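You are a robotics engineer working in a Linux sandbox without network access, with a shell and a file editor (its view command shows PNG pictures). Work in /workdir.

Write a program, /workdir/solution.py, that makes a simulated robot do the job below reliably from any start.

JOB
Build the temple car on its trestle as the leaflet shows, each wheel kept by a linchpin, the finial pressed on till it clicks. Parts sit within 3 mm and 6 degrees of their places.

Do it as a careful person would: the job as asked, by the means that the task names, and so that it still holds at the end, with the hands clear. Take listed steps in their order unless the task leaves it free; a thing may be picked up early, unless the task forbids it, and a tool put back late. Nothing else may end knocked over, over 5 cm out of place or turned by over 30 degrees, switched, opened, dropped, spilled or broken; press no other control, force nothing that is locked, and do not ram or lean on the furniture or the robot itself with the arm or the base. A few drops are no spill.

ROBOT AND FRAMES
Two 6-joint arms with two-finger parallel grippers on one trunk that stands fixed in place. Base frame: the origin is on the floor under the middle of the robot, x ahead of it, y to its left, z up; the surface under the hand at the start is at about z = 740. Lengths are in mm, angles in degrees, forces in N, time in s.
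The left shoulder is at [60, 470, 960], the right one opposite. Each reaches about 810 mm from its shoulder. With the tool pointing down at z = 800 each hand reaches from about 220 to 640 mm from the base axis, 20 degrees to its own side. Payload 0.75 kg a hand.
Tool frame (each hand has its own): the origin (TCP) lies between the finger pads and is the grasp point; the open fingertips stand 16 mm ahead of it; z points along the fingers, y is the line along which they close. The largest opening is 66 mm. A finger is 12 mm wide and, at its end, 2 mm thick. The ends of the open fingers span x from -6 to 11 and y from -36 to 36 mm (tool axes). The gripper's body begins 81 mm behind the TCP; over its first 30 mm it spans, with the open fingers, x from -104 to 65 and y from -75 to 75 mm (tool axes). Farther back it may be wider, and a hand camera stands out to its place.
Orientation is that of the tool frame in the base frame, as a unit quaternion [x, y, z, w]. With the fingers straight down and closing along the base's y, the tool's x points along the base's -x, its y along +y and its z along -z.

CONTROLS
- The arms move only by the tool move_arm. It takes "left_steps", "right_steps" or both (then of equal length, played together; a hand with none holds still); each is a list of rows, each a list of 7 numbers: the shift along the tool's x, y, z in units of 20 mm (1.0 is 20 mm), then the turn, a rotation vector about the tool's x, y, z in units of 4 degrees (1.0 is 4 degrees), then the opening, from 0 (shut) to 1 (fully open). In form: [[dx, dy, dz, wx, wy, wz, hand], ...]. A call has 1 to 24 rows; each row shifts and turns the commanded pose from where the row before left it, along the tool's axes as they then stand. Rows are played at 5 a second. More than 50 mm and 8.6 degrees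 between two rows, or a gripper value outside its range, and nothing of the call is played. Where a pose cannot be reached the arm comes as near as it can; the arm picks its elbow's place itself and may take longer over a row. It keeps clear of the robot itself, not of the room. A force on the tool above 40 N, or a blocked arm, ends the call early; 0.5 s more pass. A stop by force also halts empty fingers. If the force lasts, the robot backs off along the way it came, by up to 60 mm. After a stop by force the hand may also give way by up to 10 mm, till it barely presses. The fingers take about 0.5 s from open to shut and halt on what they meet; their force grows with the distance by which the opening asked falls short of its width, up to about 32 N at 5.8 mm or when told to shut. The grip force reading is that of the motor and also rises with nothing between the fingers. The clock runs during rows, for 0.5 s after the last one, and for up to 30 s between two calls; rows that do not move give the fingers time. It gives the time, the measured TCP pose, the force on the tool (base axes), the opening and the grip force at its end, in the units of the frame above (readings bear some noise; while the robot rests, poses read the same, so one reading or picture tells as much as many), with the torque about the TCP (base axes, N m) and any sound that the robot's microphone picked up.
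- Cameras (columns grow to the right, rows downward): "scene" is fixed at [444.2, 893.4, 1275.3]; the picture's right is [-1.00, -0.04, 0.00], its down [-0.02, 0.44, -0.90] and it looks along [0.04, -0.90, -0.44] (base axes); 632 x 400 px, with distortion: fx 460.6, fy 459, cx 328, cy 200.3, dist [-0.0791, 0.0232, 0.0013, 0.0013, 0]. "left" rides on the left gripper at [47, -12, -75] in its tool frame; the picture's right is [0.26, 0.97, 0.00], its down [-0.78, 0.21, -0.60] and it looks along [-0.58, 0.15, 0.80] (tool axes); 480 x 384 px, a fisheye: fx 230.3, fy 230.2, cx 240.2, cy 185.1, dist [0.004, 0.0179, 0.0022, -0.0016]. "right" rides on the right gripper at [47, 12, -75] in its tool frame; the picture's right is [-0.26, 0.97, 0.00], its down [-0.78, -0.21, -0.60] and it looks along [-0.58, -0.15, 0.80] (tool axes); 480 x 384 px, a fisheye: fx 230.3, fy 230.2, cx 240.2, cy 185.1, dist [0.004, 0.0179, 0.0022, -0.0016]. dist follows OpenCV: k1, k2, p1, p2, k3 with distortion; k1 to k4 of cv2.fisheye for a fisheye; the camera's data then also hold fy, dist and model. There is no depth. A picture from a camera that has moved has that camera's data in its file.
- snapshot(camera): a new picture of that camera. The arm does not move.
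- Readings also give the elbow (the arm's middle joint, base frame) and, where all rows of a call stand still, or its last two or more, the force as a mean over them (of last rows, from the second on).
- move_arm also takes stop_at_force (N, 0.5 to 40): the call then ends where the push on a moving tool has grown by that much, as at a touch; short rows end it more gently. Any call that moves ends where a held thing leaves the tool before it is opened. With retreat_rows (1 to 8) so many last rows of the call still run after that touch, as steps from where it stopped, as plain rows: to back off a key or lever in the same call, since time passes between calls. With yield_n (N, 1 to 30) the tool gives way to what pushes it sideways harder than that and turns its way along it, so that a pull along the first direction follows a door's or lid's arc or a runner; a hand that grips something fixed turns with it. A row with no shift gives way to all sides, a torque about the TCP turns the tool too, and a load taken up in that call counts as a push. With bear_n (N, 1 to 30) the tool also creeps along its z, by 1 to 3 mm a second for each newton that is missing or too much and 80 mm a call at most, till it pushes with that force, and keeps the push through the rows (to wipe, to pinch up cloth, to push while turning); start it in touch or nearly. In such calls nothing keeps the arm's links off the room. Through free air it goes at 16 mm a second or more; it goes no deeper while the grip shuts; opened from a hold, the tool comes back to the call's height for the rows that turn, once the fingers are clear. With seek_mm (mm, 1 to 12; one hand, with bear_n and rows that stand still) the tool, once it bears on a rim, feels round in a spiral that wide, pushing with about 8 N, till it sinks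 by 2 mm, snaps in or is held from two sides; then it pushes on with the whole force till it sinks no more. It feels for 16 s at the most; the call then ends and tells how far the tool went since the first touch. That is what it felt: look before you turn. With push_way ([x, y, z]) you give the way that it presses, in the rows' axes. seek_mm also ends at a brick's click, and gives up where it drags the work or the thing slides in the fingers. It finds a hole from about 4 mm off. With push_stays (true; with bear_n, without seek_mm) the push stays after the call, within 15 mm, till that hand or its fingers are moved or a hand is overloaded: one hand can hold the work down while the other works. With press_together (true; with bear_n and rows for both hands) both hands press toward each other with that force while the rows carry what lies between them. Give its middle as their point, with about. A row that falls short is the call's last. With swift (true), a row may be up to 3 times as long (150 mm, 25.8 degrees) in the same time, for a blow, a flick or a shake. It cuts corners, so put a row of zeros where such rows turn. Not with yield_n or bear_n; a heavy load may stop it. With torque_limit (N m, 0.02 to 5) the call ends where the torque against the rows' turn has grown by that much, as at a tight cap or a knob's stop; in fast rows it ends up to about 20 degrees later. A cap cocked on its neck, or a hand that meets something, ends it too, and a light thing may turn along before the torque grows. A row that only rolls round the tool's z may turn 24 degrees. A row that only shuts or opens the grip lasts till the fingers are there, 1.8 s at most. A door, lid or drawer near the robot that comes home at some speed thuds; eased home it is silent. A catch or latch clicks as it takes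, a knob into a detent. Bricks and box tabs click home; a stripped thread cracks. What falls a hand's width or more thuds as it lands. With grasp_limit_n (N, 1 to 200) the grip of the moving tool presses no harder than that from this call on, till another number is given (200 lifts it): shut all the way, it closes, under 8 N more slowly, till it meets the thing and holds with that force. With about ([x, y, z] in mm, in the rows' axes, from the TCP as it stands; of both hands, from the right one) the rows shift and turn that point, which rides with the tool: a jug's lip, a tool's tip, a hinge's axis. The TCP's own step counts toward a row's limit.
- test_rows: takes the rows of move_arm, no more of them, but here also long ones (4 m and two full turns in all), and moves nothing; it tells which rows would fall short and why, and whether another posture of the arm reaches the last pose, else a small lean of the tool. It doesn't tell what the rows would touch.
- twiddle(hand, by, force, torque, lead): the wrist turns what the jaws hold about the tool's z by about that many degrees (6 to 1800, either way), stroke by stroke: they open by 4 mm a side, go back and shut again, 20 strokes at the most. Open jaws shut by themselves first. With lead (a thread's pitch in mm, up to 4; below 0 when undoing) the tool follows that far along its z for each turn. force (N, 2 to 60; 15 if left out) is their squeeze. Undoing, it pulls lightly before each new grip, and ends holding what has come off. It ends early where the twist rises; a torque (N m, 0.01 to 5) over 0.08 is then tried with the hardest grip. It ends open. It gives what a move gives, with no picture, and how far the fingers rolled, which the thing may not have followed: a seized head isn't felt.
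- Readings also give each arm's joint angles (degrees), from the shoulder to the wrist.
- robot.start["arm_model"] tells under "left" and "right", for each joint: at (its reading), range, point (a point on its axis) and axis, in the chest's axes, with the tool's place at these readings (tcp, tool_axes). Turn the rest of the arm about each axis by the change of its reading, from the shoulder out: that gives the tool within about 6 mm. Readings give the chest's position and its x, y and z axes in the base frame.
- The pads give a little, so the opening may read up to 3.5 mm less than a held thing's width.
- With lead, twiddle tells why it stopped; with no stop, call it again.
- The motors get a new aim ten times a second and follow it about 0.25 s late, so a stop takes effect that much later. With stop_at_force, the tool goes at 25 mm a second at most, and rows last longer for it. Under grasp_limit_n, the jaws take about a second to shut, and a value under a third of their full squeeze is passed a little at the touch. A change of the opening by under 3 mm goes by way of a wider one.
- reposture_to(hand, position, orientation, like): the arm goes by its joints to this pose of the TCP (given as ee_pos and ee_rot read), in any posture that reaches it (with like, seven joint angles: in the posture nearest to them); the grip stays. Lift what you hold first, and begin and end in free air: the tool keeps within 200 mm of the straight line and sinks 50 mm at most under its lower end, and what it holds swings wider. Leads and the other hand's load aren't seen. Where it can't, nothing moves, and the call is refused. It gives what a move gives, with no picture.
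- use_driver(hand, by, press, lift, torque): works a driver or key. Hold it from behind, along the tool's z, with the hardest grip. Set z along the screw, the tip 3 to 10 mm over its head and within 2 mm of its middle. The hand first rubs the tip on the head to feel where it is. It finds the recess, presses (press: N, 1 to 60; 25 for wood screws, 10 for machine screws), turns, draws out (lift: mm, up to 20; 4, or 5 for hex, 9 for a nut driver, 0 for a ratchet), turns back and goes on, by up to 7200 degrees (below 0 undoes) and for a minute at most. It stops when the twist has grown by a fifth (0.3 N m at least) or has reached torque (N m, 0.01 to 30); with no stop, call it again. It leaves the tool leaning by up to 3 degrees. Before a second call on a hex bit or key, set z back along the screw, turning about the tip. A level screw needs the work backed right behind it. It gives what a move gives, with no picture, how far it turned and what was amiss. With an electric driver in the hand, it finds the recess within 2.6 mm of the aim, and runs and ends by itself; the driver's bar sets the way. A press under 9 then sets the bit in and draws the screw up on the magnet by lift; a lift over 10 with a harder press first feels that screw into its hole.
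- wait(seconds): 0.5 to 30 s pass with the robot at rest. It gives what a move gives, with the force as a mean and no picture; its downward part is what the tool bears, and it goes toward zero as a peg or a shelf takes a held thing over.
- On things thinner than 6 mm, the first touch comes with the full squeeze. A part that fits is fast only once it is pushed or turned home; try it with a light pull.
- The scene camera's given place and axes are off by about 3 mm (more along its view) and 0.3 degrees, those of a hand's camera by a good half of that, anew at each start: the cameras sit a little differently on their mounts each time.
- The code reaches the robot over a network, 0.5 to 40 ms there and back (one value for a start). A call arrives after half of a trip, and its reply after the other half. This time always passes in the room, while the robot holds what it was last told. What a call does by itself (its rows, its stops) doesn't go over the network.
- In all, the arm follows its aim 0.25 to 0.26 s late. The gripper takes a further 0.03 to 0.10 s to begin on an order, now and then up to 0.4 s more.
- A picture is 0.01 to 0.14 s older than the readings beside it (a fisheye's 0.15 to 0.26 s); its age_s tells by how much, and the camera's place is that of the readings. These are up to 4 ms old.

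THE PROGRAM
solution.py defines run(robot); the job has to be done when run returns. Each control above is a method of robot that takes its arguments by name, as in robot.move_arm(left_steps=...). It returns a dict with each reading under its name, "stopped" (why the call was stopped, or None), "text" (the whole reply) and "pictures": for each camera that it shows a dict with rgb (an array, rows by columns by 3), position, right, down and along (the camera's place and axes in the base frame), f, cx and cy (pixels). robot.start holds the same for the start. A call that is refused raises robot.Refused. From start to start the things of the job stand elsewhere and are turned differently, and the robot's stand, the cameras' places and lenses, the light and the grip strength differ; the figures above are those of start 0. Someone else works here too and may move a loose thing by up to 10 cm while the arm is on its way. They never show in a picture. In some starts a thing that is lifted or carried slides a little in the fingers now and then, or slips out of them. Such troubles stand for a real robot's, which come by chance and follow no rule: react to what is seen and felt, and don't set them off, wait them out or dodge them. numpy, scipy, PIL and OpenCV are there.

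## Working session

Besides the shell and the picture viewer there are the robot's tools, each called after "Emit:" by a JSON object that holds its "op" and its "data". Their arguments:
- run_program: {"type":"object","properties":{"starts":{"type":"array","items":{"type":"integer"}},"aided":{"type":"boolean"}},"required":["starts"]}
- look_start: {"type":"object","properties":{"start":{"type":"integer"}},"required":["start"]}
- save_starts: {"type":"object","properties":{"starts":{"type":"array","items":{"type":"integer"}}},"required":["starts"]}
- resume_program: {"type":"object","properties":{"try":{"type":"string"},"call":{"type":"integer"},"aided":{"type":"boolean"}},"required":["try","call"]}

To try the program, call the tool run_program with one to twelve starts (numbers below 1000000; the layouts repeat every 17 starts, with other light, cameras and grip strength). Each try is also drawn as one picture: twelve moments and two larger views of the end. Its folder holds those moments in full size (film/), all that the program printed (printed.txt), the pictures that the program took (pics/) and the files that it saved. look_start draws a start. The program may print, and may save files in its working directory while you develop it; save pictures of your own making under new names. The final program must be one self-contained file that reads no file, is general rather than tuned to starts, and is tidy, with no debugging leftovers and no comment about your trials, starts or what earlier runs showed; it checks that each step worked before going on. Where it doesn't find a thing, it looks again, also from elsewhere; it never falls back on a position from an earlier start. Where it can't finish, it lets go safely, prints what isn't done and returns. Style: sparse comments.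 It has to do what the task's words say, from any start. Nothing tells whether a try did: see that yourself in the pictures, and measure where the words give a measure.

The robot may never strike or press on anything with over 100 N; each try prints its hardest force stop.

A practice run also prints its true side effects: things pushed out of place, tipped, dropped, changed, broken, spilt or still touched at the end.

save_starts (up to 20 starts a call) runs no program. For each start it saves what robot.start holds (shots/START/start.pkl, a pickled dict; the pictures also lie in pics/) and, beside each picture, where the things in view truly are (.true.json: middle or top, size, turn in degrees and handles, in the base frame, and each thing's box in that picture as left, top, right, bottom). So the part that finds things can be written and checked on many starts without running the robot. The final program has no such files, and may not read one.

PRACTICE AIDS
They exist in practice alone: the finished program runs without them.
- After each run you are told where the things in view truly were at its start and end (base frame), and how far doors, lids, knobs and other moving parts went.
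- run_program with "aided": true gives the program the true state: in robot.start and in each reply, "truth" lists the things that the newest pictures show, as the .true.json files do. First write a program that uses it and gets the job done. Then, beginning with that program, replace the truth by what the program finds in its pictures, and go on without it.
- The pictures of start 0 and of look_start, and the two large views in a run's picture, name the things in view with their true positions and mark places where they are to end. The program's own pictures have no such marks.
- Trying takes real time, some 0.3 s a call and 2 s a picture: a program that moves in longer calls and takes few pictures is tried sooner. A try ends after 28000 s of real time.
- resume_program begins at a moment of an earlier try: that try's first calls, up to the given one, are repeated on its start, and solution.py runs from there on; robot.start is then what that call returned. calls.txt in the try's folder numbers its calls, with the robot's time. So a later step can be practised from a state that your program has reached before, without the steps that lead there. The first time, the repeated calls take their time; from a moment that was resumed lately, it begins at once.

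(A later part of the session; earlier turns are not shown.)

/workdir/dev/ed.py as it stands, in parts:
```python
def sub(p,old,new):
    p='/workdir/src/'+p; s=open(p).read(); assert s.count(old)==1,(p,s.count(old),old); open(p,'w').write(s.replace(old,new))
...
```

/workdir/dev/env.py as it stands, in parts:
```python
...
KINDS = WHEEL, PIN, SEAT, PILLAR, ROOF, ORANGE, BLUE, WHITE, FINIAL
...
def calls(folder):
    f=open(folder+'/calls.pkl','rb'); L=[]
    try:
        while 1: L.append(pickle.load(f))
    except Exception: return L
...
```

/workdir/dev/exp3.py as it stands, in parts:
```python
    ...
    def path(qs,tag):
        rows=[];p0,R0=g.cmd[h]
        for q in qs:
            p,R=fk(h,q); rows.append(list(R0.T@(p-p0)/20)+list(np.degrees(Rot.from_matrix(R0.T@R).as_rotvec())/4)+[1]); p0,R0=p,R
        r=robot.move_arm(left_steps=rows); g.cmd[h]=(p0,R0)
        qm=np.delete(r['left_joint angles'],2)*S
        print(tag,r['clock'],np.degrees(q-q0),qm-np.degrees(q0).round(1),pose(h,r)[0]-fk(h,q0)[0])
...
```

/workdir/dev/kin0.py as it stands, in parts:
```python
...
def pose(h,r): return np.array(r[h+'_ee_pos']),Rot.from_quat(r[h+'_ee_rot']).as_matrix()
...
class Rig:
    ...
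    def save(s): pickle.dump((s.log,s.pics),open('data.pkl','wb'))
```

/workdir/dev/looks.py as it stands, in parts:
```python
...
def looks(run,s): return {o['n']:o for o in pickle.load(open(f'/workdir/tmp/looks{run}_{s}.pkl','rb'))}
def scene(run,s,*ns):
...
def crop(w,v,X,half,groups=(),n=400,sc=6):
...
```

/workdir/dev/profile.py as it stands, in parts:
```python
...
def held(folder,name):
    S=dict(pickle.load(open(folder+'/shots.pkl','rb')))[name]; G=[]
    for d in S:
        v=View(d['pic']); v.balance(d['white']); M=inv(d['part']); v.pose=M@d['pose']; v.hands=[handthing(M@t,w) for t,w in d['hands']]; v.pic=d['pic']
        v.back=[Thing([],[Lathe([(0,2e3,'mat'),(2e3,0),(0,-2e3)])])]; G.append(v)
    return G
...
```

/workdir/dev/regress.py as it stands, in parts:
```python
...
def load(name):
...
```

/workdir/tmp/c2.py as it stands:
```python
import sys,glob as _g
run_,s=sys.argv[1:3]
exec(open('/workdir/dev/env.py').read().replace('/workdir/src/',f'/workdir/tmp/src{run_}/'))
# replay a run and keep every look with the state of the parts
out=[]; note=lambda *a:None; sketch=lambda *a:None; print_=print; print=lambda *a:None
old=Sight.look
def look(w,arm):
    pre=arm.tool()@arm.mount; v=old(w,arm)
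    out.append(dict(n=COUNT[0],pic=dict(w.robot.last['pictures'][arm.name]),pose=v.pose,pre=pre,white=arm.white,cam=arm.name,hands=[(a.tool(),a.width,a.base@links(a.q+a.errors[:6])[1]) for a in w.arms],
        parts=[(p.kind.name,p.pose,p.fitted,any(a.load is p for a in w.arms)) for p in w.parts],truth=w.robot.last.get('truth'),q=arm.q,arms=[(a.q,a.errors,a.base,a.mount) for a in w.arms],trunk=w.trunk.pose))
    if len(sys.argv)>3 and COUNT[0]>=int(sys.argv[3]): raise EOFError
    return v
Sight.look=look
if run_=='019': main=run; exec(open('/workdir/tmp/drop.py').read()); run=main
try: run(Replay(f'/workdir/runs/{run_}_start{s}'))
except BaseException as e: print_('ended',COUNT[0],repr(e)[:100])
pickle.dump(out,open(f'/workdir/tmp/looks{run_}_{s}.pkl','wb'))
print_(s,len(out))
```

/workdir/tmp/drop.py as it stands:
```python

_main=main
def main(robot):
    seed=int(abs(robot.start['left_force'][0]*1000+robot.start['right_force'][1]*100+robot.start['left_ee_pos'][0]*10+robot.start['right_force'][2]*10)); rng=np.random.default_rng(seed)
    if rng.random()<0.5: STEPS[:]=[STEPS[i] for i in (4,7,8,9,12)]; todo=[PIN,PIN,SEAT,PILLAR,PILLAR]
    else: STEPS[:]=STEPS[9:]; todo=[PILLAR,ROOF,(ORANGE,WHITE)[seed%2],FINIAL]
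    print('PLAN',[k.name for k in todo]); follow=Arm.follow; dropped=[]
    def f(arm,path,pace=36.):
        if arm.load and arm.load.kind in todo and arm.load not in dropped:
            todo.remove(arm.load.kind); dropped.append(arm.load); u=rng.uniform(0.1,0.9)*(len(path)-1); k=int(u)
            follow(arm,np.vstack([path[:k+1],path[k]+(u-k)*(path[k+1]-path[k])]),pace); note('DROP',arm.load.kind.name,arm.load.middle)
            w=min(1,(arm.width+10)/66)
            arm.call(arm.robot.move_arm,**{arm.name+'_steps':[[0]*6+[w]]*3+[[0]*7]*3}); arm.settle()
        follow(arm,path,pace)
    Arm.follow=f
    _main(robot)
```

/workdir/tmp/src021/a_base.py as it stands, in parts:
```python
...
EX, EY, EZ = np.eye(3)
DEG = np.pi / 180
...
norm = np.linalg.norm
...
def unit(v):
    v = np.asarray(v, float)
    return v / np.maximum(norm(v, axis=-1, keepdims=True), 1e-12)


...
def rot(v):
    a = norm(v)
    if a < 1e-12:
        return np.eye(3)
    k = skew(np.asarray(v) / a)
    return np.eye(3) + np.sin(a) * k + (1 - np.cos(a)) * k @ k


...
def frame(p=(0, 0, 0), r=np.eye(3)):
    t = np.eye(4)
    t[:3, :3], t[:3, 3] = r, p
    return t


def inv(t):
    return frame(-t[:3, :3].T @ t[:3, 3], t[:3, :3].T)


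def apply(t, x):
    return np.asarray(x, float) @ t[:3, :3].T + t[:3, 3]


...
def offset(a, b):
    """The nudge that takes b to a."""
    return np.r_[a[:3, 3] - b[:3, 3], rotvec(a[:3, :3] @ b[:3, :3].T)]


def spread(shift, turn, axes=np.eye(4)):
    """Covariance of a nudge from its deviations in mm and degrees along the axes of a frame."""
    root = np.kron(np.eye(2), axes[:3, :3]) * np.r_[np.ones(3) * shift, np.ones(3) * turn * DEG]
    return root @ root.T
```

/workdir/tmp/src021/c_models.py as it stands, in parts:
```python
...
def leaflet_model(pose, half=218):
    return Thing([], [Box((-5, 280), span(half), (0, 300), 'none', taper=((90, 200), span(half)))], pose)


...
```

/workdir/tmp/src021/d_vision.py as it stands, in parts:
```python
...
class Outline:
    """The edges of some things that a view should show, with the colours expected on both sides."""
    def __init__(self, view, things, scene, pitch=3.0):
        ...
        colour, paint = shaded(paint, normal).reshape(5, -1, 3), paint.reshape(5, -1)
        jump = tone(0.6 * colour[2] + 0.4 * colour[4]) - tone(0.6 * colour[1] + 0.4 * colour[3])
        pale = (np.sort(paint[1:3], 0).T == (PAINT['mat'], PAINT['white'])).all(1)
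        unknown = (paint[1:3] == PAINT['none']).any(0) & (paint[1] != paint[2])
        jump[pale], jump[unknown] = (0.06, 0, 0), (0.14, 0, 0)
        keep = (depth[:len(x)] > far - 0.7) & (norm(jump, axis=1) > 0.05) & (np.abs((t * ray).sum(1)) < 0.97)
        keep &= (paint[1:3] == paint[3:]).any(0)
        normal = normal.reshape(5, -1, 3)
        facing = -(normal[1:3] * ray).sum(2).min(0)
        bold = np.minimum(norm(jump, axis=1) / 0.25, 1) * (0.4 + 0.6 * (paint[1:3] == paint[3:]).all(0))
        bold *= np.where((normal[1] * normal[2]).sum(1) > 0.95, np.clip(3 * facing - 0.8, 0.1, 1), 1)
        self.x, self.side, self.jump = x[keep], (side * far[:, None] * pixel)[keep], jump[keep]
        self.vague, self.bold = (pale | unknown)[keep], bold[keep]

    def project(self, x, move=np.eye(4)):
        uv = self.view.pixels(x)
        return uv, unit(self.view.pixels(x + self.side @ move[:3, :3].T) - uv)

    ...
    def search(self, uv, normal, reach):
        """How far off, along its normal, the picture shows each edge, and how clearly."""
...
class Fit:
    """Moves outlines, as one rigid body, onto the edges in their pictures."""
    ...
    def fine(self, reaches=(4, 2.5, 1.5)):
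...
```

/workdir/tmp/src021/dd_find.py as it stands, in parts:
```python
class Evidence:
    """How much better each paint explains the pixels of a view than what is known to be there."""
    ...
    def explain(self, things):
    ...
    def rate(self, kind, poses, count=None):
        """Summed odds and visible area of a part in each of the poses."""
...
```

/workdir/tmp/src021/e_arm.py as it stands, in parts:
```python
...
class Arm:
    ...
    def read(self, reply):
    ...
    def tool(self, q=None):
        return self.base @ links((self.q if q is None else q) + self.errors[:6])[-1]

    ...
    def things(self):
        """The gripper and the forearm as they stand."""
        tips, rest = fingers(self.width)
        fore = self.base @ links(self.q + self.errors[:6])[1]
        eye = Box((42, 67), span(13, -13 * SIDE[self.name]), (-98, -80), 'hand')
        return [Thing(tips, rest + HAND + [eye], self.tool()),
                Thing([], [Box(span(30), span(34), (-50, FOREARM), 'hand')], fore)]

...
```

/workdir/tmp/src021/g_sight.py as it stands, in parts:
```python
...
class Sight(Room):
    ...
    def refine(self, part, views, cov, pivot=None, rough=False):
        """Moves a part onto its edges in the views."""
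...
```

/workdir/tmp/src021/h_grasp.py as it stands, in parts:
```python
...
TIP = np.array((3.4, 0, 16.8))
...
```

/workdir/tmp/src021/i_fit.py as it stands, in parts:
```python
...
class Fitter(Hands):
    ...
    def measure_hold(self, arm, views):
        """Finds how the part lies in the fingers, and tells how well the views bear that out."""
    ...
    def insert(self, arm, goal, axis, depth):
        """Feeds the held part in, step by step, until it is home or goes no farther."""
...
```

```bash
cd /workdir && cat > tmp/e3.py <<'E'
exec(open('/workdir/dev/looks.py').read())
from PIL import Image
R=[]
for s,n in((132,49),(112,50),(112,176),(115,216)):
    w,V=scene('021',s,n-1,n); p=w.held
    R.append(np.vstack([crop(w,v,p.middle,42,[[p]],310) for v in V]))
    print(s,n,[(unit(v.pose[:3,3]-p.middle),[round(x,2) for x in (lambda f:(f.share,f.total))(Fit([Outline(v,[p],w.things()+v.hands+[w.leaflet],2)],p.middle,spread(1,2)).fine())]) for v in V])
Image.fromarray(np.hstack(R)).save('tmp/v.png')
E
python tmp/e3.py | sed 's/np.float64//g'
```

```text
132 49 [(array([-0.03, -0.19,  0.98]), [(0.31), (233.67)]), (array([-0.92, -0.3 ,  0.26]), [(0.25), (30.57)])]
112 50 [(array([-0.06, -0.18,  0.98]), [(0.27), (222.57)]), (array([-0.91, -0.3 ,  0.28]), [(0.23), (32.68)])]
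112 176 [(array([ 0.27, -0.17,  0.95]), [(0.3), (238.23)]), (array([-0.91, -0.32,  0.26]), [(0.39), (42.07)])]
115 216 [(array([ 0.27, -0.19,  0.95]), [(0.28), (232.39)]), (array([-0.91, -0.31,  0.27]), [(0.44), (47.06)])]
```

View /workdir/tmp/v.png

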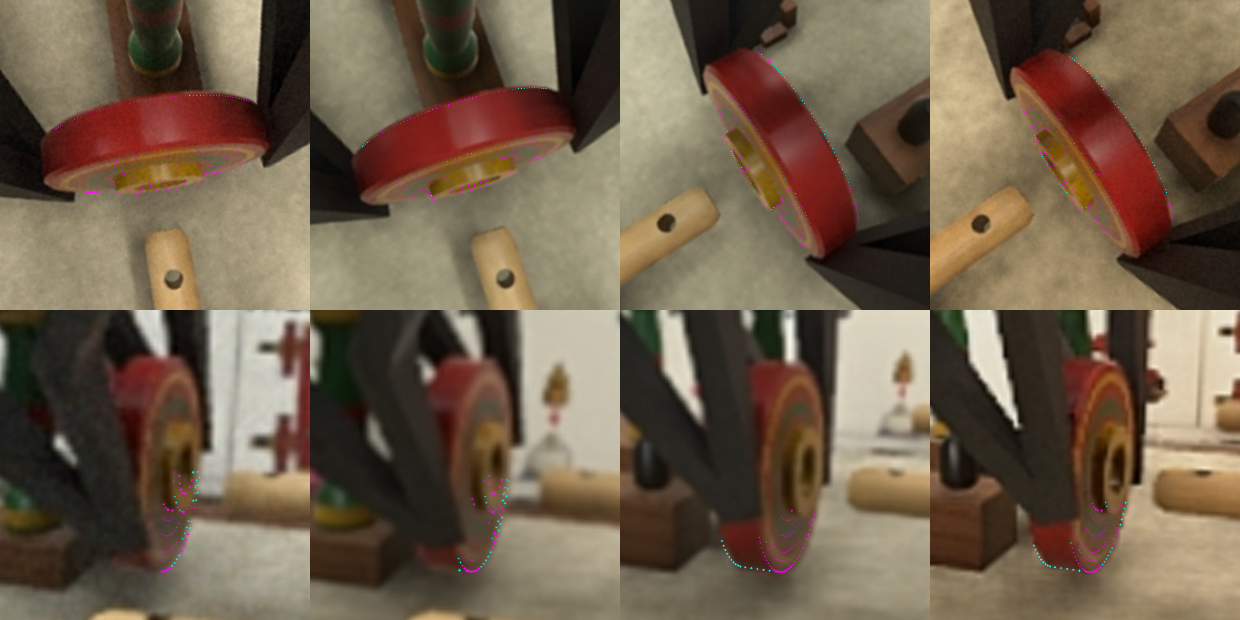

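```bash
cd /workdir && export OMP_NUM_THREADS=1 OPENBLAS_NUM_THREADS=1; (for s in 112 129 131 133 115; do python tmp/c2.py 021 $s; done > tmp/o1.txt 2>&1 & for s in 113 114 116 120 121 130; do python tmp/c2.py 021 $s; done > tmp/o2.txt 2>&1; wait); cat tmp/o1.txt tmp/o2.txt | tr '\n' ' '; ls tmp/looks018* | head -20 | tr '\n' ' '
```

```text
112 110 129 108 131 114 133 115 115 118 113 115 114 119 116 113 120 113 121 115 130 113 tmp/looks018_38.pkl tmp/looks018_40.pkl tmp/looks018_43.pkl tmp/looks018_45.pkl tmp/looks018_46.pkl tmp/looks018_47.pkl tmp/looks018_48.pkl tmp/looks018_49.pkl tmp/looks018_50.pkl tmp/looks018_52.pkl tmp/looks018_58.pkl tmp/looks018_59.pkl 
```

```bash
cd /workdir && export OMP_NUM_THREADS=1 OPENBLAS_NUM_THREADS=1; cat > dev/holds.py <<'E'
# holds.py HALF KINDS: measure_hold on recorded views, from the true prior and from slid priors
exec(open('/workdir/dev/looks.py').read())
import re
def cases(run):
    for f in sorted(glob.glob(f'/workdir/tmp/looks{run}_*.pkl')):
        s=int(f.split('_')[-1][:-4]); fresh=False
        for l in open(f'/workdir/runs/{run}_start{s}/printed.txt'):
            if m:=re.match(r'\d+ == ([a-z ]+) \[',l): k=m[1]; fresh=True
            if (m:=re.match(r'(\d+) +hold \((.*?)\) \[(.*)\]',l)) and fresh: fresh=False; yield s,int(m[1]),k
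def setup(run,s,n):
    L=looks(run,s); ns=sorted(k for k in L if k<=n)[-2:]; ns=[k for k in ns if k>n-4]
    w,V=scene(run,s,*ns); p=w.held; o=V[-1].o
    for a,x in zip(w.arms,o['arms']): a.q,a.errors,a.base,a.mount=x
    arm=min(w.arms,key=lambda a:norm(a.tool()[:3,3]-p.middle)); arm.load=p; arm.hold=inv(arm.tool())@p.pose
    l=[l for l in open(f'/workdir/runs/{run}_start{s}/printed.txt') if ' leaflet ' in l]
    if l: w.leaflet=leaflet_model(frame(np.array(l[0].split('[')[1].split(']')[0].split(),float)))
    for v in V: v.usable=v.lens
    return w,V,arm,p
S=[]; note=lambda *a:S.append(a[1]); sketch=lambda *a:None
def trial(w,V,arm,p,hold):
    arm.hold=hold
    try: w.measure_hold(arm,V)
    except Trouble: pass
    return arm.hold,S[-1]
def err(a,b,K): return max(norm(apply(a,z*EZ)-apply(b,z*EZ)) for z in(K.low,K.high))
if __name__=='__main__':
  for s,n,k in cases('021'):
    if s%2!=int(sys.argv[1]) or k.split()[0] not in sys.argv[2]: continue
    w,V,arm,p=setup('021',s,n); h0=arm.hold; h,sh=trial(w,V,arm,p,h0); out=f'{k[:5]} {s} {n} share {sh[0]:.2f} moved {err(h,h0,p.kind):.1f} |'
    ref=h if err(h,h0,p.kind)<3 or max(sh)>.42 else h0; rng=np.random.default_rng(n)
    for i in range(4):
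        a=rng.uniform(0,6.28); pad=TIP-6*EZ; g=frame(pad+5*np.array((np.cos(a),0,np.sin(a))),rot(rng.normal()*8*DEG*EY))@frame(-pad)@ref
        h,sh=trial(w,V,arm,p,g); out+=f' {err(h,ref,p.kind):.1f}'
    print(out,flush=True)
E
cat > dev/holds.sh <<'E'
#!/bin/sh
cd /workdir; export OMP_NUM_THREADS=1 OPENBLAS_NUM_THREADS=1; (python dev/holds.py 0 "$2" > tmp/h0.txt 2>&1 & python dev/holds.py 1 "$2" > tmp/h1.txt 2>&1; wait); sort tmp/h0.txt tmp/h1.txt > tmp/holds_$1.txt
awk '{k=$1; n[k]++; s[k]+=$5; if($5<0.3)lo[k]++; if($7>3){m[k]++; w[k]=w[k]" "$2":"$3}; for(i=9;i<=12;i++){if($i>1.5)b[k]++; if($i>3)c[k]++}} END{for(k in n) printf "%s n=%d share=%.2f low=%d moved=%d (%s) slid-miss>1.5=%d >3=%d\n",k,n[k],s[k]/n[k],lo[k],m[k],w[k],b[k],c[k]}' tmp/holds_$1.txt
E
chmod +x dev/holds.sh; time dev/holds.sh base wheel,lotus,linchpin
```

```text
wheel n=45 share=0.46 low=16 moved=5 ( 112:176 115:216 120:50 129:49 131:49) slid-miss>1.5=32 >3=27
linch n=44 share=0.43 low=2 moved=0 () slid-miss>1.5=78 >3=44
lotus n=14 share=0.40 low=3 moved=0 () slid-miss>1.5=10 >3=5
real	2m56.669s
user	5m22.985s
sys	0m1.299s
```

```bash
cd /workdir && for r in 018 019 021; do grep -H -B2 "has slid" runs/${r}_start*/printed.txt | grep -e hold -e slid | sed 's/runs.//; s/.printed.txt.//; s/has slid.*//; s/-0\.0/0.0/g' | paste - - | awk -F'\t' '{split($2,a,"the "); print $1,a[2]}' | grep -v start40 | cut -c1-130; done | head -40; grep linch tmp/holds_base.txt | head -12
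```

```text
018_start43687   hold (0.19 0.52) [-0.2 2.1 -4.4 1.0 0.5 -8.5] roof 
018_start43798   hold (0.15 0.79) [0.9 5.4 -3.7 -0.3 -2.2 0.0] blue dome 
018_start45388   hold (0.40 0.39 0.42 0.32 0.36 0.18 0.27 0.17) [0.2 4.3 -0.3 12.8 0.5 0.1] linchpin 
018_start45395   hold (0.37 0.35 0.37 0.38 0.27 0.44 0.22 0.25) [0.4 -8.5 1.7 -19.3 -0.6 -0.2] linchpin 
018_start45402   hold (0.38 0.46) [-1.9 4.6 2.0 6.3 3.0 -0.1] linchpin 
018_start4654   hold (0.24 0.20 0.19 0.38 0.02 0.10 0.03 0.03) [-0.3 5.2 -2.9 10.0 -0.1 0.2] wheel 
018_start48453   hold (0.09 0.22 0.21 0.23 0.04 0.08 0.07 0.08) [0.6 -1.5 -4.5 -2.4 -1.2 -0.2] lotus seat 
018_start5275   hold (0.23 0.19 0.14 0.42 0.01 0.04 0.03 0.02) [-0.8 4.6 -0.5 9.7 -0.3 0.7] wheel 
019_start72220   hold (0.57 0.45) [9.7 -1.6 -0.1 -1.3 -7.3 0.3] pillar 
021_start11250   hold (0.20 0.16 0.15 0.35 0.01 0.12 0.01 0.01) [-0.7 5.2 -0.4 9.5 0.2 0.6] wheel 
021_start112176   hold (0.27 0.22 0.22 0.33 0.03 0.08 0.01 0.01) [-0.6 4.0 -0.5 8.2 0.6 -2.5] wheel 
021_start115216   hold (0.29 0.23 0.21 0.30 0.03 0.09 0.02 0.02) [-0.3 4.4 -0.2 8.9 0.2 -2.8] wheel 
021_start12949   hold (0.19 0.20 0.20 0.23 0.02 0.09 0.01 0.02) [0.4 2.7 -1.4 7.8 0.1 0.5] wheel 
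021_start13149   hold (0.20 0.15 0.15 0.29 0.02 0.02 0.00 0.02) [0.8 5.2 -1.8 9.9 0.6 0.4] wheel 
021_start131772   hold (0.22 0.16 0.52) [-0.7 -1.6 -5.1 -1.3 0.0 -0.2] orange dome 
021_start13249   hold (0.23 0.19 0.17 0.27 0.02 0.01 0.01 0.02) [-1.9 6.7 -2.7 10.6 -1.0 -0.5] wheel 
021_start13280   hold (0.02 0.41) [0.3 -4.5 6.0 -1.7 0.0 0.5] wheel 
021_start13349   hold (0.28 0.22 0.19 0.38 0.01 0.04 0.01 0.01) [-1.0 3.9 -0.2 8.2 0.2 0.5] wheel 
linch 112 303 share 0.37 moved 1.1 | 25.3 29.2 1.9 29.6
linch 112 349 share 0.47 moved 1.8 | 0.2 0.8 0.6 0.3
linch 112 397 share 0.46 moved 1.1 | 1.1 1.7 2.1 5.2
linch 112 446 share 0.41 moved 1.0 | 3.7 3.2 18.4 3.3
linch 113 266 share 0.29 moved 1.5 | 1.7 2.0 0.7 0.4
linch 113 312 share 0.49 moved 1.3 | 0.2 0.3 0.2 0.2
linch 113 361 share 0.38 moved 1.4 | 4.6 0.3 0.2 0.3
linch 113 411 share 0.42 moved 1.5 | 1.2 1.5 1.3 1.5
linch 114 283 share 0.33 moved 0.8 | 16.2 18.9 0.9 15.3
linch 114 329 share 0.46 moved 1.6 | 1.4 1.1 1.9 2.0
linch 114 380 share 0.48 moved 0.9 | 3.0 2.9 3.1 3.2
linch 114 427 share 0.45 moved 1.2 | 1.6 1.1 0.7 1.6
```

```bash
cd /workdir && export OMP_NUM_THREADS=1 OPENBLAS_NUM_THREADS=1; python - <<'E'
import sys; sys.path.insert(0,'dev')
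from ed import *
sub('d_vision.py','''        facing = -(normal[1:3] * ray).sum(2).min(0)
''','''        flat = (normal[1:3] * normal[3:]).sum(2) > 0.9999
        glancing = np.where(flat & (depth.reshape(5, -1)[1:3] < far + 12), -(normal[1:3] * ray).sum(2), 1).min(0)
''')
sub('d_vision.py','''        bold *= np.where((normal[1] * normal[2]).sum(1) > 0.95, np.clip(3 * facing - 0.8, 0.1, 1), 1)
''','''        bold *= np.where((normal[1] * normal[2]).sum(1) > 0.95, np.clip(-3 * (normal[1] * ray).sum(1) - 0.9, 0.03, 1),
                         np.clip(3 * glancing - 0.3, 0.3, 1))
''')
E
cat > tmp/e4.py <<'E'
__name__='x'; exec(open('/workdir/dev/holds.py').read())
D=[]
for s,n,k in cases('021'):
    if s%2!=int(sys.argv[1]) or k.split()[0] not in 'wheel,lotus,linchpin': continue
    w,V,arm,p=setup('021',s,n); tool=arm.tool(); h0=arm.hold; pad=apply(tool,TIP-6*EZ); rng=np.random.default_rng(n)
    E=[Evidence(v).explain(w.things(p)+v.hands+[w.leaflet]) for v in V]; H=[]
    def feat():
        F=[Fit([Outline(v,[p],w.things()+v.hands+[w.leaflet],2)],pad,spread(.01,.01)).fine((1.5,)) for v in V]
        return np.array([(f.count,f.total,*e.rate(p.kind,p.pose[None])[:,0]) for f,e in zip(F,E)])
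    w.refine(p,V,spread((1,.5,1),(1.5,3,1.5),tool),pad); ref=p.pose; H.append((0,feat(),np.zeros(6)))
    for i in range(16):
        a=rng.uniform(0,6.28); p.pose=frame(pad+tool[:3,:3]@(5*np.array((np.cos(a),0,np.sin(a)))),rot(rng.normal()*(8,20)[i%2]*DEG*tool[:3,1]))@frame(-pad)@ref
        w.refine(p,V,spread((4,1,4),(3,8,3),tool) if i>3 else spread((1,.5,1),(1.5,3,1.5),tool),pad,i>3); H.append((err(p.pose,ref,p.kind),feat(),offset(inv(tool)@p.pose,inv(tool)@ref)))
    D.append((k,s,n,H))
pickle.dump(D,open(f'/workdir/tmp/hyp{sys.argv[1]}.pkl','wb'))
E
(python tmp/e4.py 0 & python tmp/e4.py 1; wait) 2>&1 | tail -5
cat > tmp/e5.py <<'E'
import pickle,numpy as np
D=sum((pickle.load(open(f'/workdir/tmp/hyp{i}.pkl','rb')) for i in(0,1)),[])
sh=lambda f:f[:,0].sum()/(f[:,1].sum()+1e-6); col=lambda f:f[:,2].sum()/(f[:,3].sum()+.3)
psh=lambda f:np.mean(f[:,0]/(f[:,1]+3)); pcol=lambda f:np.mean(f[:,2]/(f[:,3]+.15))
F={'share':lambda f,m:sh(f),'pershare':lambda f,m:psh(f),'count':lambda f,m:f[:,0].sum()/m[:,1].sum(),'percount':lambda f,m:np.mean(f[:,0]/m[:,1]),'mix':lambda f,m:np.mean(2*f[:,0]/(m[:,1]+f[:,1])),'col':lambda f,m:col(f),'pcol':lambda f,m:pcol(f),
'share+col':lambda f,m:sh(f)+.5*col(f),'psh+pcol':lambda f,m:psh(f)+.5*pcol(f),'psh+col':lambda f,m:psh(f)+.5*col(f),'psh+1pcol':lambda f,m:psh(f)+pcol(f),'share+odds':lambda f,m:sh(f)+.25*f[:,2].sum(),'mix+pcol':lambda f,m:np.mean(2*f[:,0]/(m[:,1]+f[:,1]))+.5*pcol(f)}
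for name,g in F.items():
    o=f'{name:11}'
    for kind in('wheel','linchpin','lotus seat'):
        M=[];T=[]
        for k,s,n,H in D:
            if k!=kind: continue
            m=np.max([h[1] for h in H],0); T.append(g(H[0][1],m)); M.append(T[-1]-max([g(h[1],m) for h in H if h[0]>3]+[0]))
        o+=f' | {kind[:5]} true {np.percentile(T,[0,50]).round(2)} lost {sum(np.array(M)<0)} margin {np.percentile(M,[0,10,50]).round(2)}'
    print(o)
E
python tmp/e5.py
```

```text
share       | wheel true [0.1  0.58] lost 9 margin [-0.27 -0.14  0.28] | linch true [0.29 0.43] lost 7 margin [-0.04 -0.01  0.08] | lotus true [0.24 0.41] lost 1 margin [-0.01  0.02  0.08]
pershare    | wheel true [0.11 0.47] lost 6 margin [-0.11 -0.02  0.24] | linch true [0.26 0.46] lost 5 margin [-0.04 -0.    0.11] | lotus true [0.22 0.38] lost 1 margin [-0.07  0.01  0.13]
count       | wheel true [0.05 0.26] lost 11 margin [-0.39 -0.29  0.15] | linch true [0.24 0.36] lost 7 margin [-0.05 -0.03  0.06] | lotus true [0.21 0.33] lost 1 margin [-0.    0.02  0.08]
percount    | wheel true [0.05 0.28] lost 11 margin [-0.22 -0.17  0.13] | linch true [0.22 0.41] lost 6 margin [-0.08 -0.01  0.09] | lotus true [0.21 0.34] lost 1 margin [-0.05  0.02  0.09]
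mix         | wheel true [0.07 0.34] lost 11 margin [-0.19 -0.13  0.16] | linch true [0.25 0.45] lost 4 margin [-0.06  0.    0.11] | lotus true [0.22 0.35] lost 1 margin [-0.06  0.01  0.11]
col         | wheel true [-0.01  0.29] lost 3 margin [-0.06  0.01  0.11] | linch true [0.02 0.17] lost 8 margin [-0.08 -0.02  0.05] | lotus true [-0.37  0.18] lost 6 margin [-0.37 -0.34  0.03]
pcol        | wheel true [-0.01  0.32] lost 3 margin [-0.07  0.02  0.12] | linch true [0.03 0.19] lost 7 margin [-0.06 -0.02  0.06] | lotus true [-0.38  0.17] lost 5 margin [-0.38 -0.35  0.04]
share+col   | wheel true [0.1  0.74] lost 9 margin [-0.25 -0.14  0.33] | linch true [0.35 0.52] lost 4 margin [-0.04  0.    0.1 ] | lotus true [0.22 0.43] lost 1 margin [-0.01  0.01  0.1 ]
psh+pcol    | wheel true [0.1  0.66] lost 5 margin [-0.09 -0.02  0.31] | linch true [0.34 0.53] lost 4 margin [-0.05  0.01  0.13] | lotus true [0.16 0.45] lost 2 margin [-0.08  0.    0.15]
psh+col     | wheel true [0.1  0.65] lost 5 margin [-0.09 -0.02  0.3 ] | linch true [0.34 0.53] lost 3 margin [-0.04  0.01  0.13] | lotus true [0.17 0.45] lost 2 margin [-0.08  0.    0.15]
psh+1pcol   | wheel true [0.09 0.82] lost 5 margin [-0.08 -0.    0.37] | linch true [0.37 0.63] lost 4 margin [-0.06  0.01  0.16] | lotus true [-0.03  0.54] lost 2 margin [-0.08 -0.01  0.17]
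share+odds  | wheel true [0.1  0.72] lost 8 margin [-0.25 -0.14  0.32] | linch true [0.36 0.54] lost 4 margin [-0.06  0.01  0.11] | lotus true [0.23 0.43] lost 1 margin [-0.01  0.01  0.1 ]
mix+pcol    | wheel true [0.07 0.52] lost 8 margin [-0.16 -0.13  0.23] | linch true [0.33 0.53] lost 4 margin [-0.06  0.01  0.14] | lotus true [0.15 0.43] lost 2 margin [-0.07  0.01  0.13]
```

```bash
cd /workdir && export OMP_NUM_THREADS=1; cat > tmp/e3.py <<'E'
__name__='x'; exec(open('/workdir/dev/holds.py').read())
from PIL import Image
R=[]
for s,n in eval(sys.argv[1]):
    w,V,arm,p=setup('021',s,n); tool=arm.tool(); pad=apply(tool,TIP-6*EZ); w.refine(p,V,spread((1,.5,1),(1.5,3,1.5),tool),pad)
    R.append(np.vstack([crop(w,v,p.middle,p.kind.size*.8+8,[[p]],400,4) for v in V]))
    print(s,n,[[round(float(x),2) for x in (lambda f:(f.share,f.total))(Fit([Outline(v,[p],w.things()+v.hands+[w.leaflet],2)],p.middle,spread(.01,.01)).fine())] for v in V])
Image.fromarray(np.hstack(R)).save('tmp/v.png')
E
python tmp/e3.py "((112,50),(112,303),(114,283))"
```

```text
112 50 [[0.33, 205.2], [0.16, 78.69]]
112 303 [[0.35, 66.28], [0.5, 17.49]]
114 283 [[0.33, 62.63], [0.4, 18.92]]
```

View /workdir/tmp/v.png

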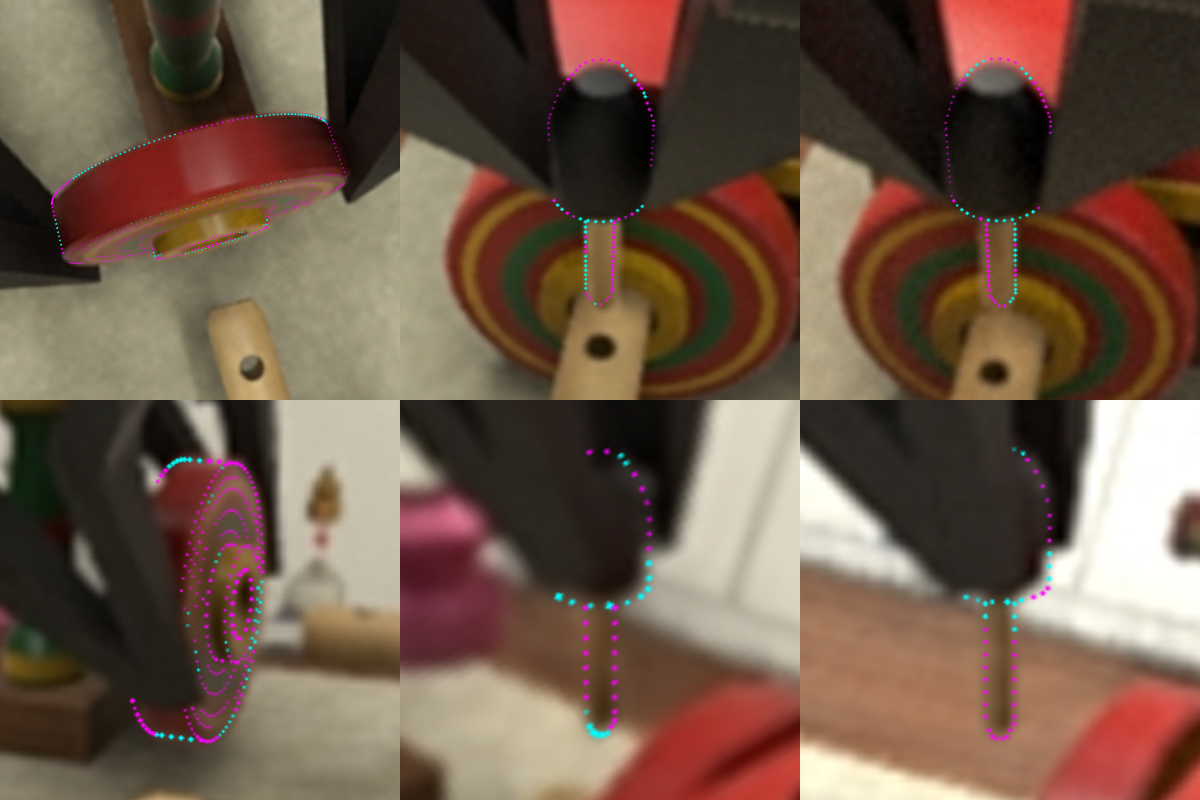

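```bash
cd /workdir && export OMP_NUM_THREADS=1; cat > tmp/e6.py <<'E'
__name__='x'; exec(open('/workdir/dev/holds.py').read())
# per edge group of a kind: weight, found rate and outward miss in mm
kind=sys.argv[1]; G=collections.defaultdict(list)
for s,n,k in cases('021'):
    if k!=kind or (len(sys.argv)>2 and not eval(sys.argv[2])): continue
    w,V,arm,p=setup('021',s,n); tool=arm.tool(); pad=apply(tool,TIP-6*EZ); w.refine(p,V,spread((1,.5,1),(1.5,3,1.5),tool),pad)
    for i,v in enumerate(V):
        o=Outline(v,[p],w.things()+v.hands+[w.leaflet],2); uv,nm=o.project(o.x); miss,cl=o.search(uv,nm,2.5)
        x=apply(inv(p.pose),o.x); d=o.side@p.pose[:3,:3]*miss[:,None]; r=np.hypot(x[:,0],x[:,1]); u=unit(x*(1,1,0)); sd=unit(o.side@p.pose[:3,:3])
        for j in range(len(x)):
            rad=abs(sd[j]@u[j])>.7
            key=(i,round(r[j]),round(x[j,2])) if kind=='wheel' else (i,'r' if rad else 'z',round(r[j]),int(x[j,2]//6*6))
            G[key].append((o.bold[j],cl[j],(d[j]@u[j]) if rad else d[j,2],abs(miss[j])<1))
    G['n'].append(0)
N=len(G.pop('n'))
for k in sorted(G):
    a=np.array(G[k]); g=a[:,1]>.3
    if a[:,0].sum()/N>1.2: print(k,'pts %.0f bold %.1f clear %.2f ok %.2f'%(len(a)/N,a[:,0].sum()/N,np.average(a[:,1],weights=a[:,0]),np.average(a[:,1]*a[:,3],weights=a[:,0])),'miss',np.percentile(a[g,2],[25,50,75]) if g.any() else '')
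E
python tmp/e6.py wheel "n<60" > tmp/o1.txt & python tmp/e6.py linchpin; wait; cat tmp/o1.txt; grep -h "gripped 11" runs/021_start11[23]/printed.txt | head -3
```

```text
(0, 'r', 1, 0) pts 4 bold 2.0 clear 0.57 ok 0.32 miss [-0.02  0.38  0.67]
(0, 'r', 2, 0) pts 14 bold 10.3 clear 0.72 ok 0.40 miss [0.01 0.19 0.98]
(0, 'r', 2, 6) pts 13 bold 12.1 clear 0.44 ok 0.24 miss [0.09 0.43 0.91]
(0, 'r', 2, 12) pts 6 bold 5.8 clear 0.51 ok 0.29 miss [0.08 0.25 0.8 ]
(0, 'r', 3, 30) pts 5 bold 4.1 clear 0.67 ok 0.55 miss [-0.29 -0.13 -0.  ]
(0, 'r', 4, 30) pts 4 bold 3.2 clear 0.26 ok 0.22 miss [-0.22 -0.09  0.05]
(0, 'r', 5, 30) pts 9 bold 4.8 clear 0.14 ok 0.12 miss [-0.24 -0.03  0.08]
(0, 'r', 6, 18) pts 15 bold 12.1 clear 0.55 ok 0.43 miss [-0.26 -0.1  -0.02]
(0, 'r', 6, 24) pts 14 bold 2.7 clear 0.01 ok 0.00 miss [-0.91  0.65  0.77]
(0, 'z', 3, 30) pts 2 bold 1.2 clear 0.80 ok 0.36 miss [-0.48 -0.38 -0.25]
(0, 'z', 6, 18) pts 4 bold 4.2 clear 0.75 ok 0.61 miss [0.01 0.08 0.3 ]
(1, 'r', 1, 0) pts 4 bold 2.2 clear 0.93 ok 0.88 miss [-0.09  0.05  0.23]
(1, 'r', 2, 0) pts 6 bold 3.7 clear 0.89 ok 0.81 miss [-0.26 -0.07  0.05]
(1, 'r', 2, 6) pts 6 bold 3.4 clear 0.83 ok 0.69 miss [-0.26 -0.03  0.08]
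(1, 'r', 2, 12) pts 6 bold 3.1 clear 0.72 ok 0.52 miss [-0.72 -0.06  0.27]
(1, 'r', 6, 18) pts 5 bold 3.8 clear 0.91 ok 0.75 miss [-0.58 -0.37 -0.14]
(1, 'z', 6, 18) pts 6 bold 4.7 clear 0.96 ok 0.76 miss [0.09 0.34 0.62]
(0, 7, -9) pts 52 bold 28.6 clear 0.06 ok 0.05 miss [-0.05  0.03  0.18]
(0, 12, -9) pts 80 bold 31.3 clear 0.51 ok 0.23 miss [0.05 0.29 0.77]
(0, 12, -8) pts 2 bold 1.8 clear 0.84 ok 0.65 miss [-0.19  0.03  0.36]
(0, 12, -7) pts 2 bold 1.7 clear 0.02 ok 0.02 miss [-0.16 -0.16 -0.16]
(0, 12, -6) pts 4 bold 1.3 clear 0.01 ok 0.01 miss [-0.03  0.08  0.19]
(0, 12, -5) pts 36 bold 4.9 clear 0.07 ok 0.04 miss [-0.07  0.44  0.72]
(0, 19, -5) pts 81 bold 1.9 clear 0.07 ok 0.04 miss [-0.74 -0.42 -0.06]
(0, 23, -5) pts 90 bold 1.3 clear 0.01 ok 0.00 miss [-1.13 -1.13 -1.13]
(0, 25, -5) pts 67 bold 3.1 clear 0.12 ok 0.03 miss [0.25 0.41 0.55]
(0, 26, -5) pts 40 bold 2.0 clear 0.11 ok 0.02 miss [0.34 0.48 0.59]
(0, 28, -5) pts 154 bold 24.1 clear 0.14 ok 0.11 miss [-0.23 -0.14 -0.03]
(0, 28, -4) pts 2 bold 1.5 clear 0.08 ok 0.06 miss [0.22 0.37 0.51]
(0, 28, -3) pts 2 bold 1.8 clear 0.29 ok 0.12 miss [0.16 0.49 0.54]
(0, 28, -2) pts 4 bold 2.6 clear 0.68 ok 0.43 miss [0.11 0.2  0.48]
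(0, 28, -1) pts 2 bold 1.5 clear 0.71 ok 0.34 miss [0.17 0.43 0.56]
(0, 28, 0) pts 2 bold 1.8 clear 0.68 ok 0.39 miss [0.17 0.37 0.56]
(0, 28, 1) pts 2 bold 1.5 clear 0.59 ok 0.44 miss [0.11 0.21 0.49]
(0, 28, 2) pts 4 bold 2.6 clear 0.48 ok 0.36 miss [0.12 0.27 0.43]
(0, 28, 3) pts 2 bold 1.8 clear 0.30 ok 0.15 miss [0.16 0.36 0.61]
(0, 28, 4) pts 2 bold 1.5 clear 0.24 ok 0.14 miss [0.14 0.2  0.3 ]
(0, 28, 5) pts 89 bold 85.1 clear 0.64 ok 0.53 miss [-0.11 -0.02  0.08]
(1, 7, -9) pts 27 bold 15.3 clear 0.19 ok 0.11 miss [-1.83 -0.85 -0.4 ]
(1, 12, -9) pts 27 bold 3.9 clear 0.56 ok 0.25 miss [-1.96 -1.01  0.01]
(1, 12, -5) pts 16 bold 6.2 clear 0.10 ok 0.08 miss [-0.52 -0.34 -0.25]
(1, 19, -5) pts 32 bold 1.5 clear 0.08 ok 0.08 miss [-0.51  0.36  1.22]
(1, 25, -5) pts 27 bold 2.8 clear 0.36 ok 0.18 miss [-1.48 -0.42  0.06]
(1, 26, -5) pts 13 bold 2.0 clear 0.43 ok 0.33 miss [-1.08 -0.68 -0.01]
(1, 28, -5) pts 64 bold 21.4 clear 0.23 ok 0.14 miss [-1.02 -0.37  0.6 ]
(1, 28, -2) pts 2 bold 1.8 clear 0.27 ok 0.23 miss [-0.18  0.09  0.32]
(1, 28, 0) pts 2 bold 1.8 clear 0.33 ok 0.30 miss [-0.81 -0.17  0.04]
(1, 28, 2) pts 2 bold 1.8 clear 0.41 ok 0.39 miss [-1.01 -0.24 -0.02]
(1, 28, 4) pts 2 bold 1.9 clear 0.56 ok 0.54 miss [-0.15  0.11  0.46]
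(1, 28, 5) pts 16 bold 13.4 clear 0.42 ok 0.34 miss [-0.8  -0.18  0.04]
291 gripped 11.60 10.40 [-1.0 1.0 -0.2]
338 gripped 11.60 10.40 [0.5 1.6 0.7]
385 gripped 11.60 10.40 [1.3 0.4 -0.0]
```

```bash
cd /workdir && cat > tmp/e7.py <<'E'
exec(open('/workdir/dev/looks.py').read())
import re
for f in sorted(glob.glob('/workdir/runs/021_start*/printed.txt')):
    s=int(f.split('start')[1].split('/')[0]); k=None; L=None
    for l in open(f):
        if m:=re.match(r'\d+ == ([a-z ]+) \[.*?\] (\w+) .*tilt (\S+)',l): k,h,t=m.groups()
        if (m:=re.match(r'(\d+) gripped (.*)',l)) and k==sys.argv[1]:
            L=L or calls(f[:-12]); n=int(m[1]); LK=looks('021',s); o=LK[min(j for j in LK if j>n)]; held=[p for p in o['parts'] if p[3]]
            tip=''
            if held:
                T=inv(held[0][1])@o['hands'][h=='right'][0]; tip=np.array([apply(T,(x,0,16.8))[2] for x in(-1.45,8.4)]).round(1),round(norm(apply(T,TIP)[:2]),1)
            print(s,n,h[0],t,m[2],[L[i][2][h+'_width'] for i in range(n+1,n+13,1)][::2],*tip)
E
python tmp/e7.py "orange dome"
```

```text
112 763 r 72.00 54.00 50.40 [2.5 1.4 1.8] [50.4, 50.4, 50.4, 50.4, 50.4, 50.4] [14.3  4.9] 3.4Traceback (most recent call last):
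  File "/workdir/tmp/e7.py", line 12, in <module>
    print(s,n,h[0],t,m[2],[L[i][2][h+'_width'] for i in range(n+1,n+13,1)][::2],*tip)
                           ~~~~~~~^^^^^^^^^^^^
KeyError: 'right_width'
```

```bash
cd /workdir && sed -i "s/L\[i\]\[2\]\[h+'_width'\]/L[i][2].get(h+'_width')/" tmp/e7.py; python tmp/e7.py "orange dome"; python tmp/e7.py "blue dome" | head -13; python tmp/e7.py "white dome" | head -6
```

```text
112 763 r 72.00 54.00 50.40 [2.5 1.4 1.8] [50.4, 50.4, 50.4, 50.4, 50.4, 50.4] [14.3  4.9] 3.4
113 788 r 72.00 54.00 51.30 [-0.4 1.0 -0.3] [51.3, 51.3, 51.3, 51.3, 51.3, 51.3] [11.4  2. ] 3.8
114 773 r 56.00 54.00 50.90 [0.1 0.2 0.5] [50.9, 50.9, 50.9, 0.0, None, None]
114 803 r -40.00 54.00 52.80 [0.6 1.3 0.5] [52.8, 52.8, 52.8, 52.8, 52.8, None] [1.5 7.8] 1.9
115 101 r 32.00 52.36 50.50 [-0.7 -0.4 -0.9] [50.5, 50.5, 50.5, 50.5, 50.5, 50.5]
115 795 r 56.00 54.00 50.50 [-0.4 0.4 1.1] [50.5, 50.5, 50.5, 0.0, None, None]
115 817 r 56.00 54.00 53.10 [0.3 0.6 0.5] [53.1, 53.1, 53.1, 53.1, 53.1, None] [9.9 1.7] 2.7
116 764 l 56.00 54.00 52.70 [-0.0 -0.9 0.7] [52.7, 52.7, 0.0, 0.0, 0.0, None]
116 786 r 52.00 54.00 52.90 [-0.1 0.7 0.7] [52.9, 52.9, 52.9, 52.9, 52.9, 52.9] [9.6 1.9] 3.4
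120 789 r 40.00 54.00 52.30 [1.4 0.1 0.6] [52.3, 52.3, 52.3, 52.3, 52.3, 52.3] [7.9 1.5] 3.7
121 786 r 64.00 54.00 51.10 [0.7 0.2 -0.5] [51.1, 51.1, 51.1, 51.1, 51.1, 51.1] [9.9 1.1] 3.5
129 738 r 72.00 54.00 50.80 [1.3 0.1 0.9] [50.8, 50.8, 50.8, 50.8, 50.8, 50.8] [12.9  3.5] 3.8
130 778 r 72.00 54.00 53.10 [0.1 0.1 -0.4] [53.1, 53.1, 53.1, 53.1, 53.1, 53.1] [10.9  1.6] 3.5
131 759 r 56.00 54.00 51.00 [0.7 1.0 -0.6] [51.0, 51.0, 51.0, 50.4, 50.4, 50.4] [8.9 0.7] 3.9
133 767 l 56.00 54.00 52.80 [0.4 -0.1 0.3] [52.8, 52.8, 52.8, 52.8, 52.8, 52.8] [9.8 1.6] 3.0
112 822 r 72.00 44.00 41.20 [1.0 0.1 0.3] [41.2, 41.2, 41.2, 41.2, 41.2, 41.2] [12.3  2.9] 3.9
113 848 r 40.00 44.00 42.50 [1.2 -0.1 -0.1] [42.5, 42.5, 42.5, 42.5, 42.5, 42.5] [7.2 0.9] 3.5
114 863 r 72.00 44.00 42.80 [0.3 -0.6 0.0] [42.8, 42.8, 42.8, 42.8, 42.8, None] [11.8  2.5] 3.7
115 873 r 60.00 44.00 41.20 [2.2 -0.2 1.0] [41.2, 41.2, 41.2, 41.2, 41.2, None] [10.9  2.3] 3.7
116 845 r 60.00 44.00 41.00 [-0.8 0.2 -0.3] [41.0, 41.0, 41.0, 41.0, 41.0, None] [9.6 1.1] 3.6
120 846 r 60.00 44.00 41.00 [0.4 -0.6 -0.4] [41.0, 41.0, 41.0, 41.0, 41.0, None] [9.5 1. ] 2.5
121 204 l 0.00 44.00 42.50 [0.8 -0.0 -0.7] [42.4, 42.4, 42.4, 42.4, 42.4, None] [1.8 1.8] 0.8
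121 846 l 12.00 44.00 42.80 [0.3 -0.6 1.0] [42.8, 42.8, 42.8, 42.8, 42.8, 42.8] [4.6 2.6] 1.2
129 796 r 72.00 44.00 40.90 [1.1 1.5 0.6] [40.9, 40.9, 40.9, 40.9, 40.9, None] [12.5  3.2] 3.8
130 835 r 40.00 44.00 42.20 [0.9 0.7 0.4] [42.2, 42.2, 42.2, 42.2, 42.2, 42.2] [7.6 1.3] 3.1
131 824 r 72.00 44.00 41.20 [-0.1 -0.7 -1.0] [41.2, 41.2, 41.2, 41.2, 41.2, 41.2] [11.2  1.8] 4.6
133 826 r 60.00 44.00 41.10 [0.1 0.8 0.1] [41.1, 41.1, 41.1, 41.1, 41.1, 41.1] [10.1  1.5] 3.7
112 897 r 48.00 34.00 32.50 [1.0 -0.1 -0.2] [32.5, 32.5, 32.3, 32.3, 32.3, 32.3] [9.2 1.9] 3.4
113 904 l 48.00 34.00 31.20 [0.5 -1.2 1.7] [31.2, 31.2, 31.2, 31.2, 31.2, 31.2] [11.2  3.8] 3.4
114 917 r 72.00 34.00 31.50 [-0.3 -0.3 -0.3] [31.5, 31.5, 31.5, 31.5, 31.5, None] [11.6  2.2] 6.2
115 927 r -136.00 34.00 31.60 [0.4 1.6 0.6] [31.6, 31.6, 31.6, 31.6, 31.6, None] [11.2 18.1] 8.3
115 947 r -136.00 34.00 32.20 [0.4 -0.2 0.9] [31.6, 39.7, 39.7, 39.7, 39.7, 65.5] [-13.5  -4. ] 70.4
116 897 r 48.00 34.00 32.10 [1.7 -0.4 1.2] [32.1, 32.1, 32.1, 32.1, 32.1, 32.1] [10.7  3.3] 4.4
```

```bash
cd /workdir && cat > dev/slips.py <<'E'
import glob,re,collections,sys
D=collections.defaultdict(lambda:collections.defaultdict(list))
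for f in sorted(glob.glob('/workdir/runs/0[1-9][0-9]_start*/printed.txt')):
    if f.split('/')[3][:3]<sys.argv[1]: continue
    k=cur=None; forced=False
    for l in open(f):
        if m:=re.match(r'\d+ == ([a-z ]+) \[.*?\] (\w+) .*tilt (\S+)',l): k,h,t=m.groups(); cur=None; forced=False
        if (m:=re.match(r'(\d+) gripped (\S+) (\S+)',l)) and k and 'dome' in k and float(m[3])>20: cur=[f'{float(m[3])-float(m[2]):.0f}']; D[k][round(float(t))].append(cur)
        forced|='DROP' in l
        if cur and not forced and 'left the fingers' in l: cur[0]+='X'
        if cur and 'slid' in l and 's' not in cur[0]: cur[0]+='s'
for k in D: print(k,'; '.join(f"{t}: {' '.join(c[0] for c in v)}" for t,v in sorted(D[k].items())))
E
python dev/slips.py 014
```

```text
orange dome -64: -3X; -60: -3; -48: -1 -1; -44: -2; -40: -1; -12: -1; -8: -2; 0: -3 -3 -1; 12: -4; 24: -2 -2; 32: -2; 36: -2 -2; 40: -2 -2; 48: -2 -3; 52: -3 -1; 56: -4 -2 -2 -4 -1 -3X -4X -1 -1X -3s -1; 60: -3 -4 -4; 64: -3 -4 -1 -1 -2 -3; 68: -2X; 72: -3 -4 -3 -3 -1; 164: -3 -3; 168: -3 -2
white dome -136: -2 -3 -2 -2; -48: -2; 0: -1 -2; 24: -1 -2 -1 -2 -1 -1 -1; 36: -2; 40: -2; 48: -3 -1 -2 -1 -1 -2 -2 -2 -3 -2 -1 -2 -1; 52: -2; 56: -2 -1; 60: -1 -2 -1 -1 -2 -3 -1; 64: -2 -2; 72: -2 -2; 100: -2
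blue dome 0: -3X -2; 12: -2 -2 -1 -1; 24: -3 -1 -2; 36: -3; 40: -2 -2; 44: -3; 48: -1 -3 -3; 56: -2 -3; 60: -2 -2s -2 -2 -3 -3 -1 -3 -3 -3 -3 -3 -3; 64: -1; 72: -2 -3 -3 -1 -3 -3
```

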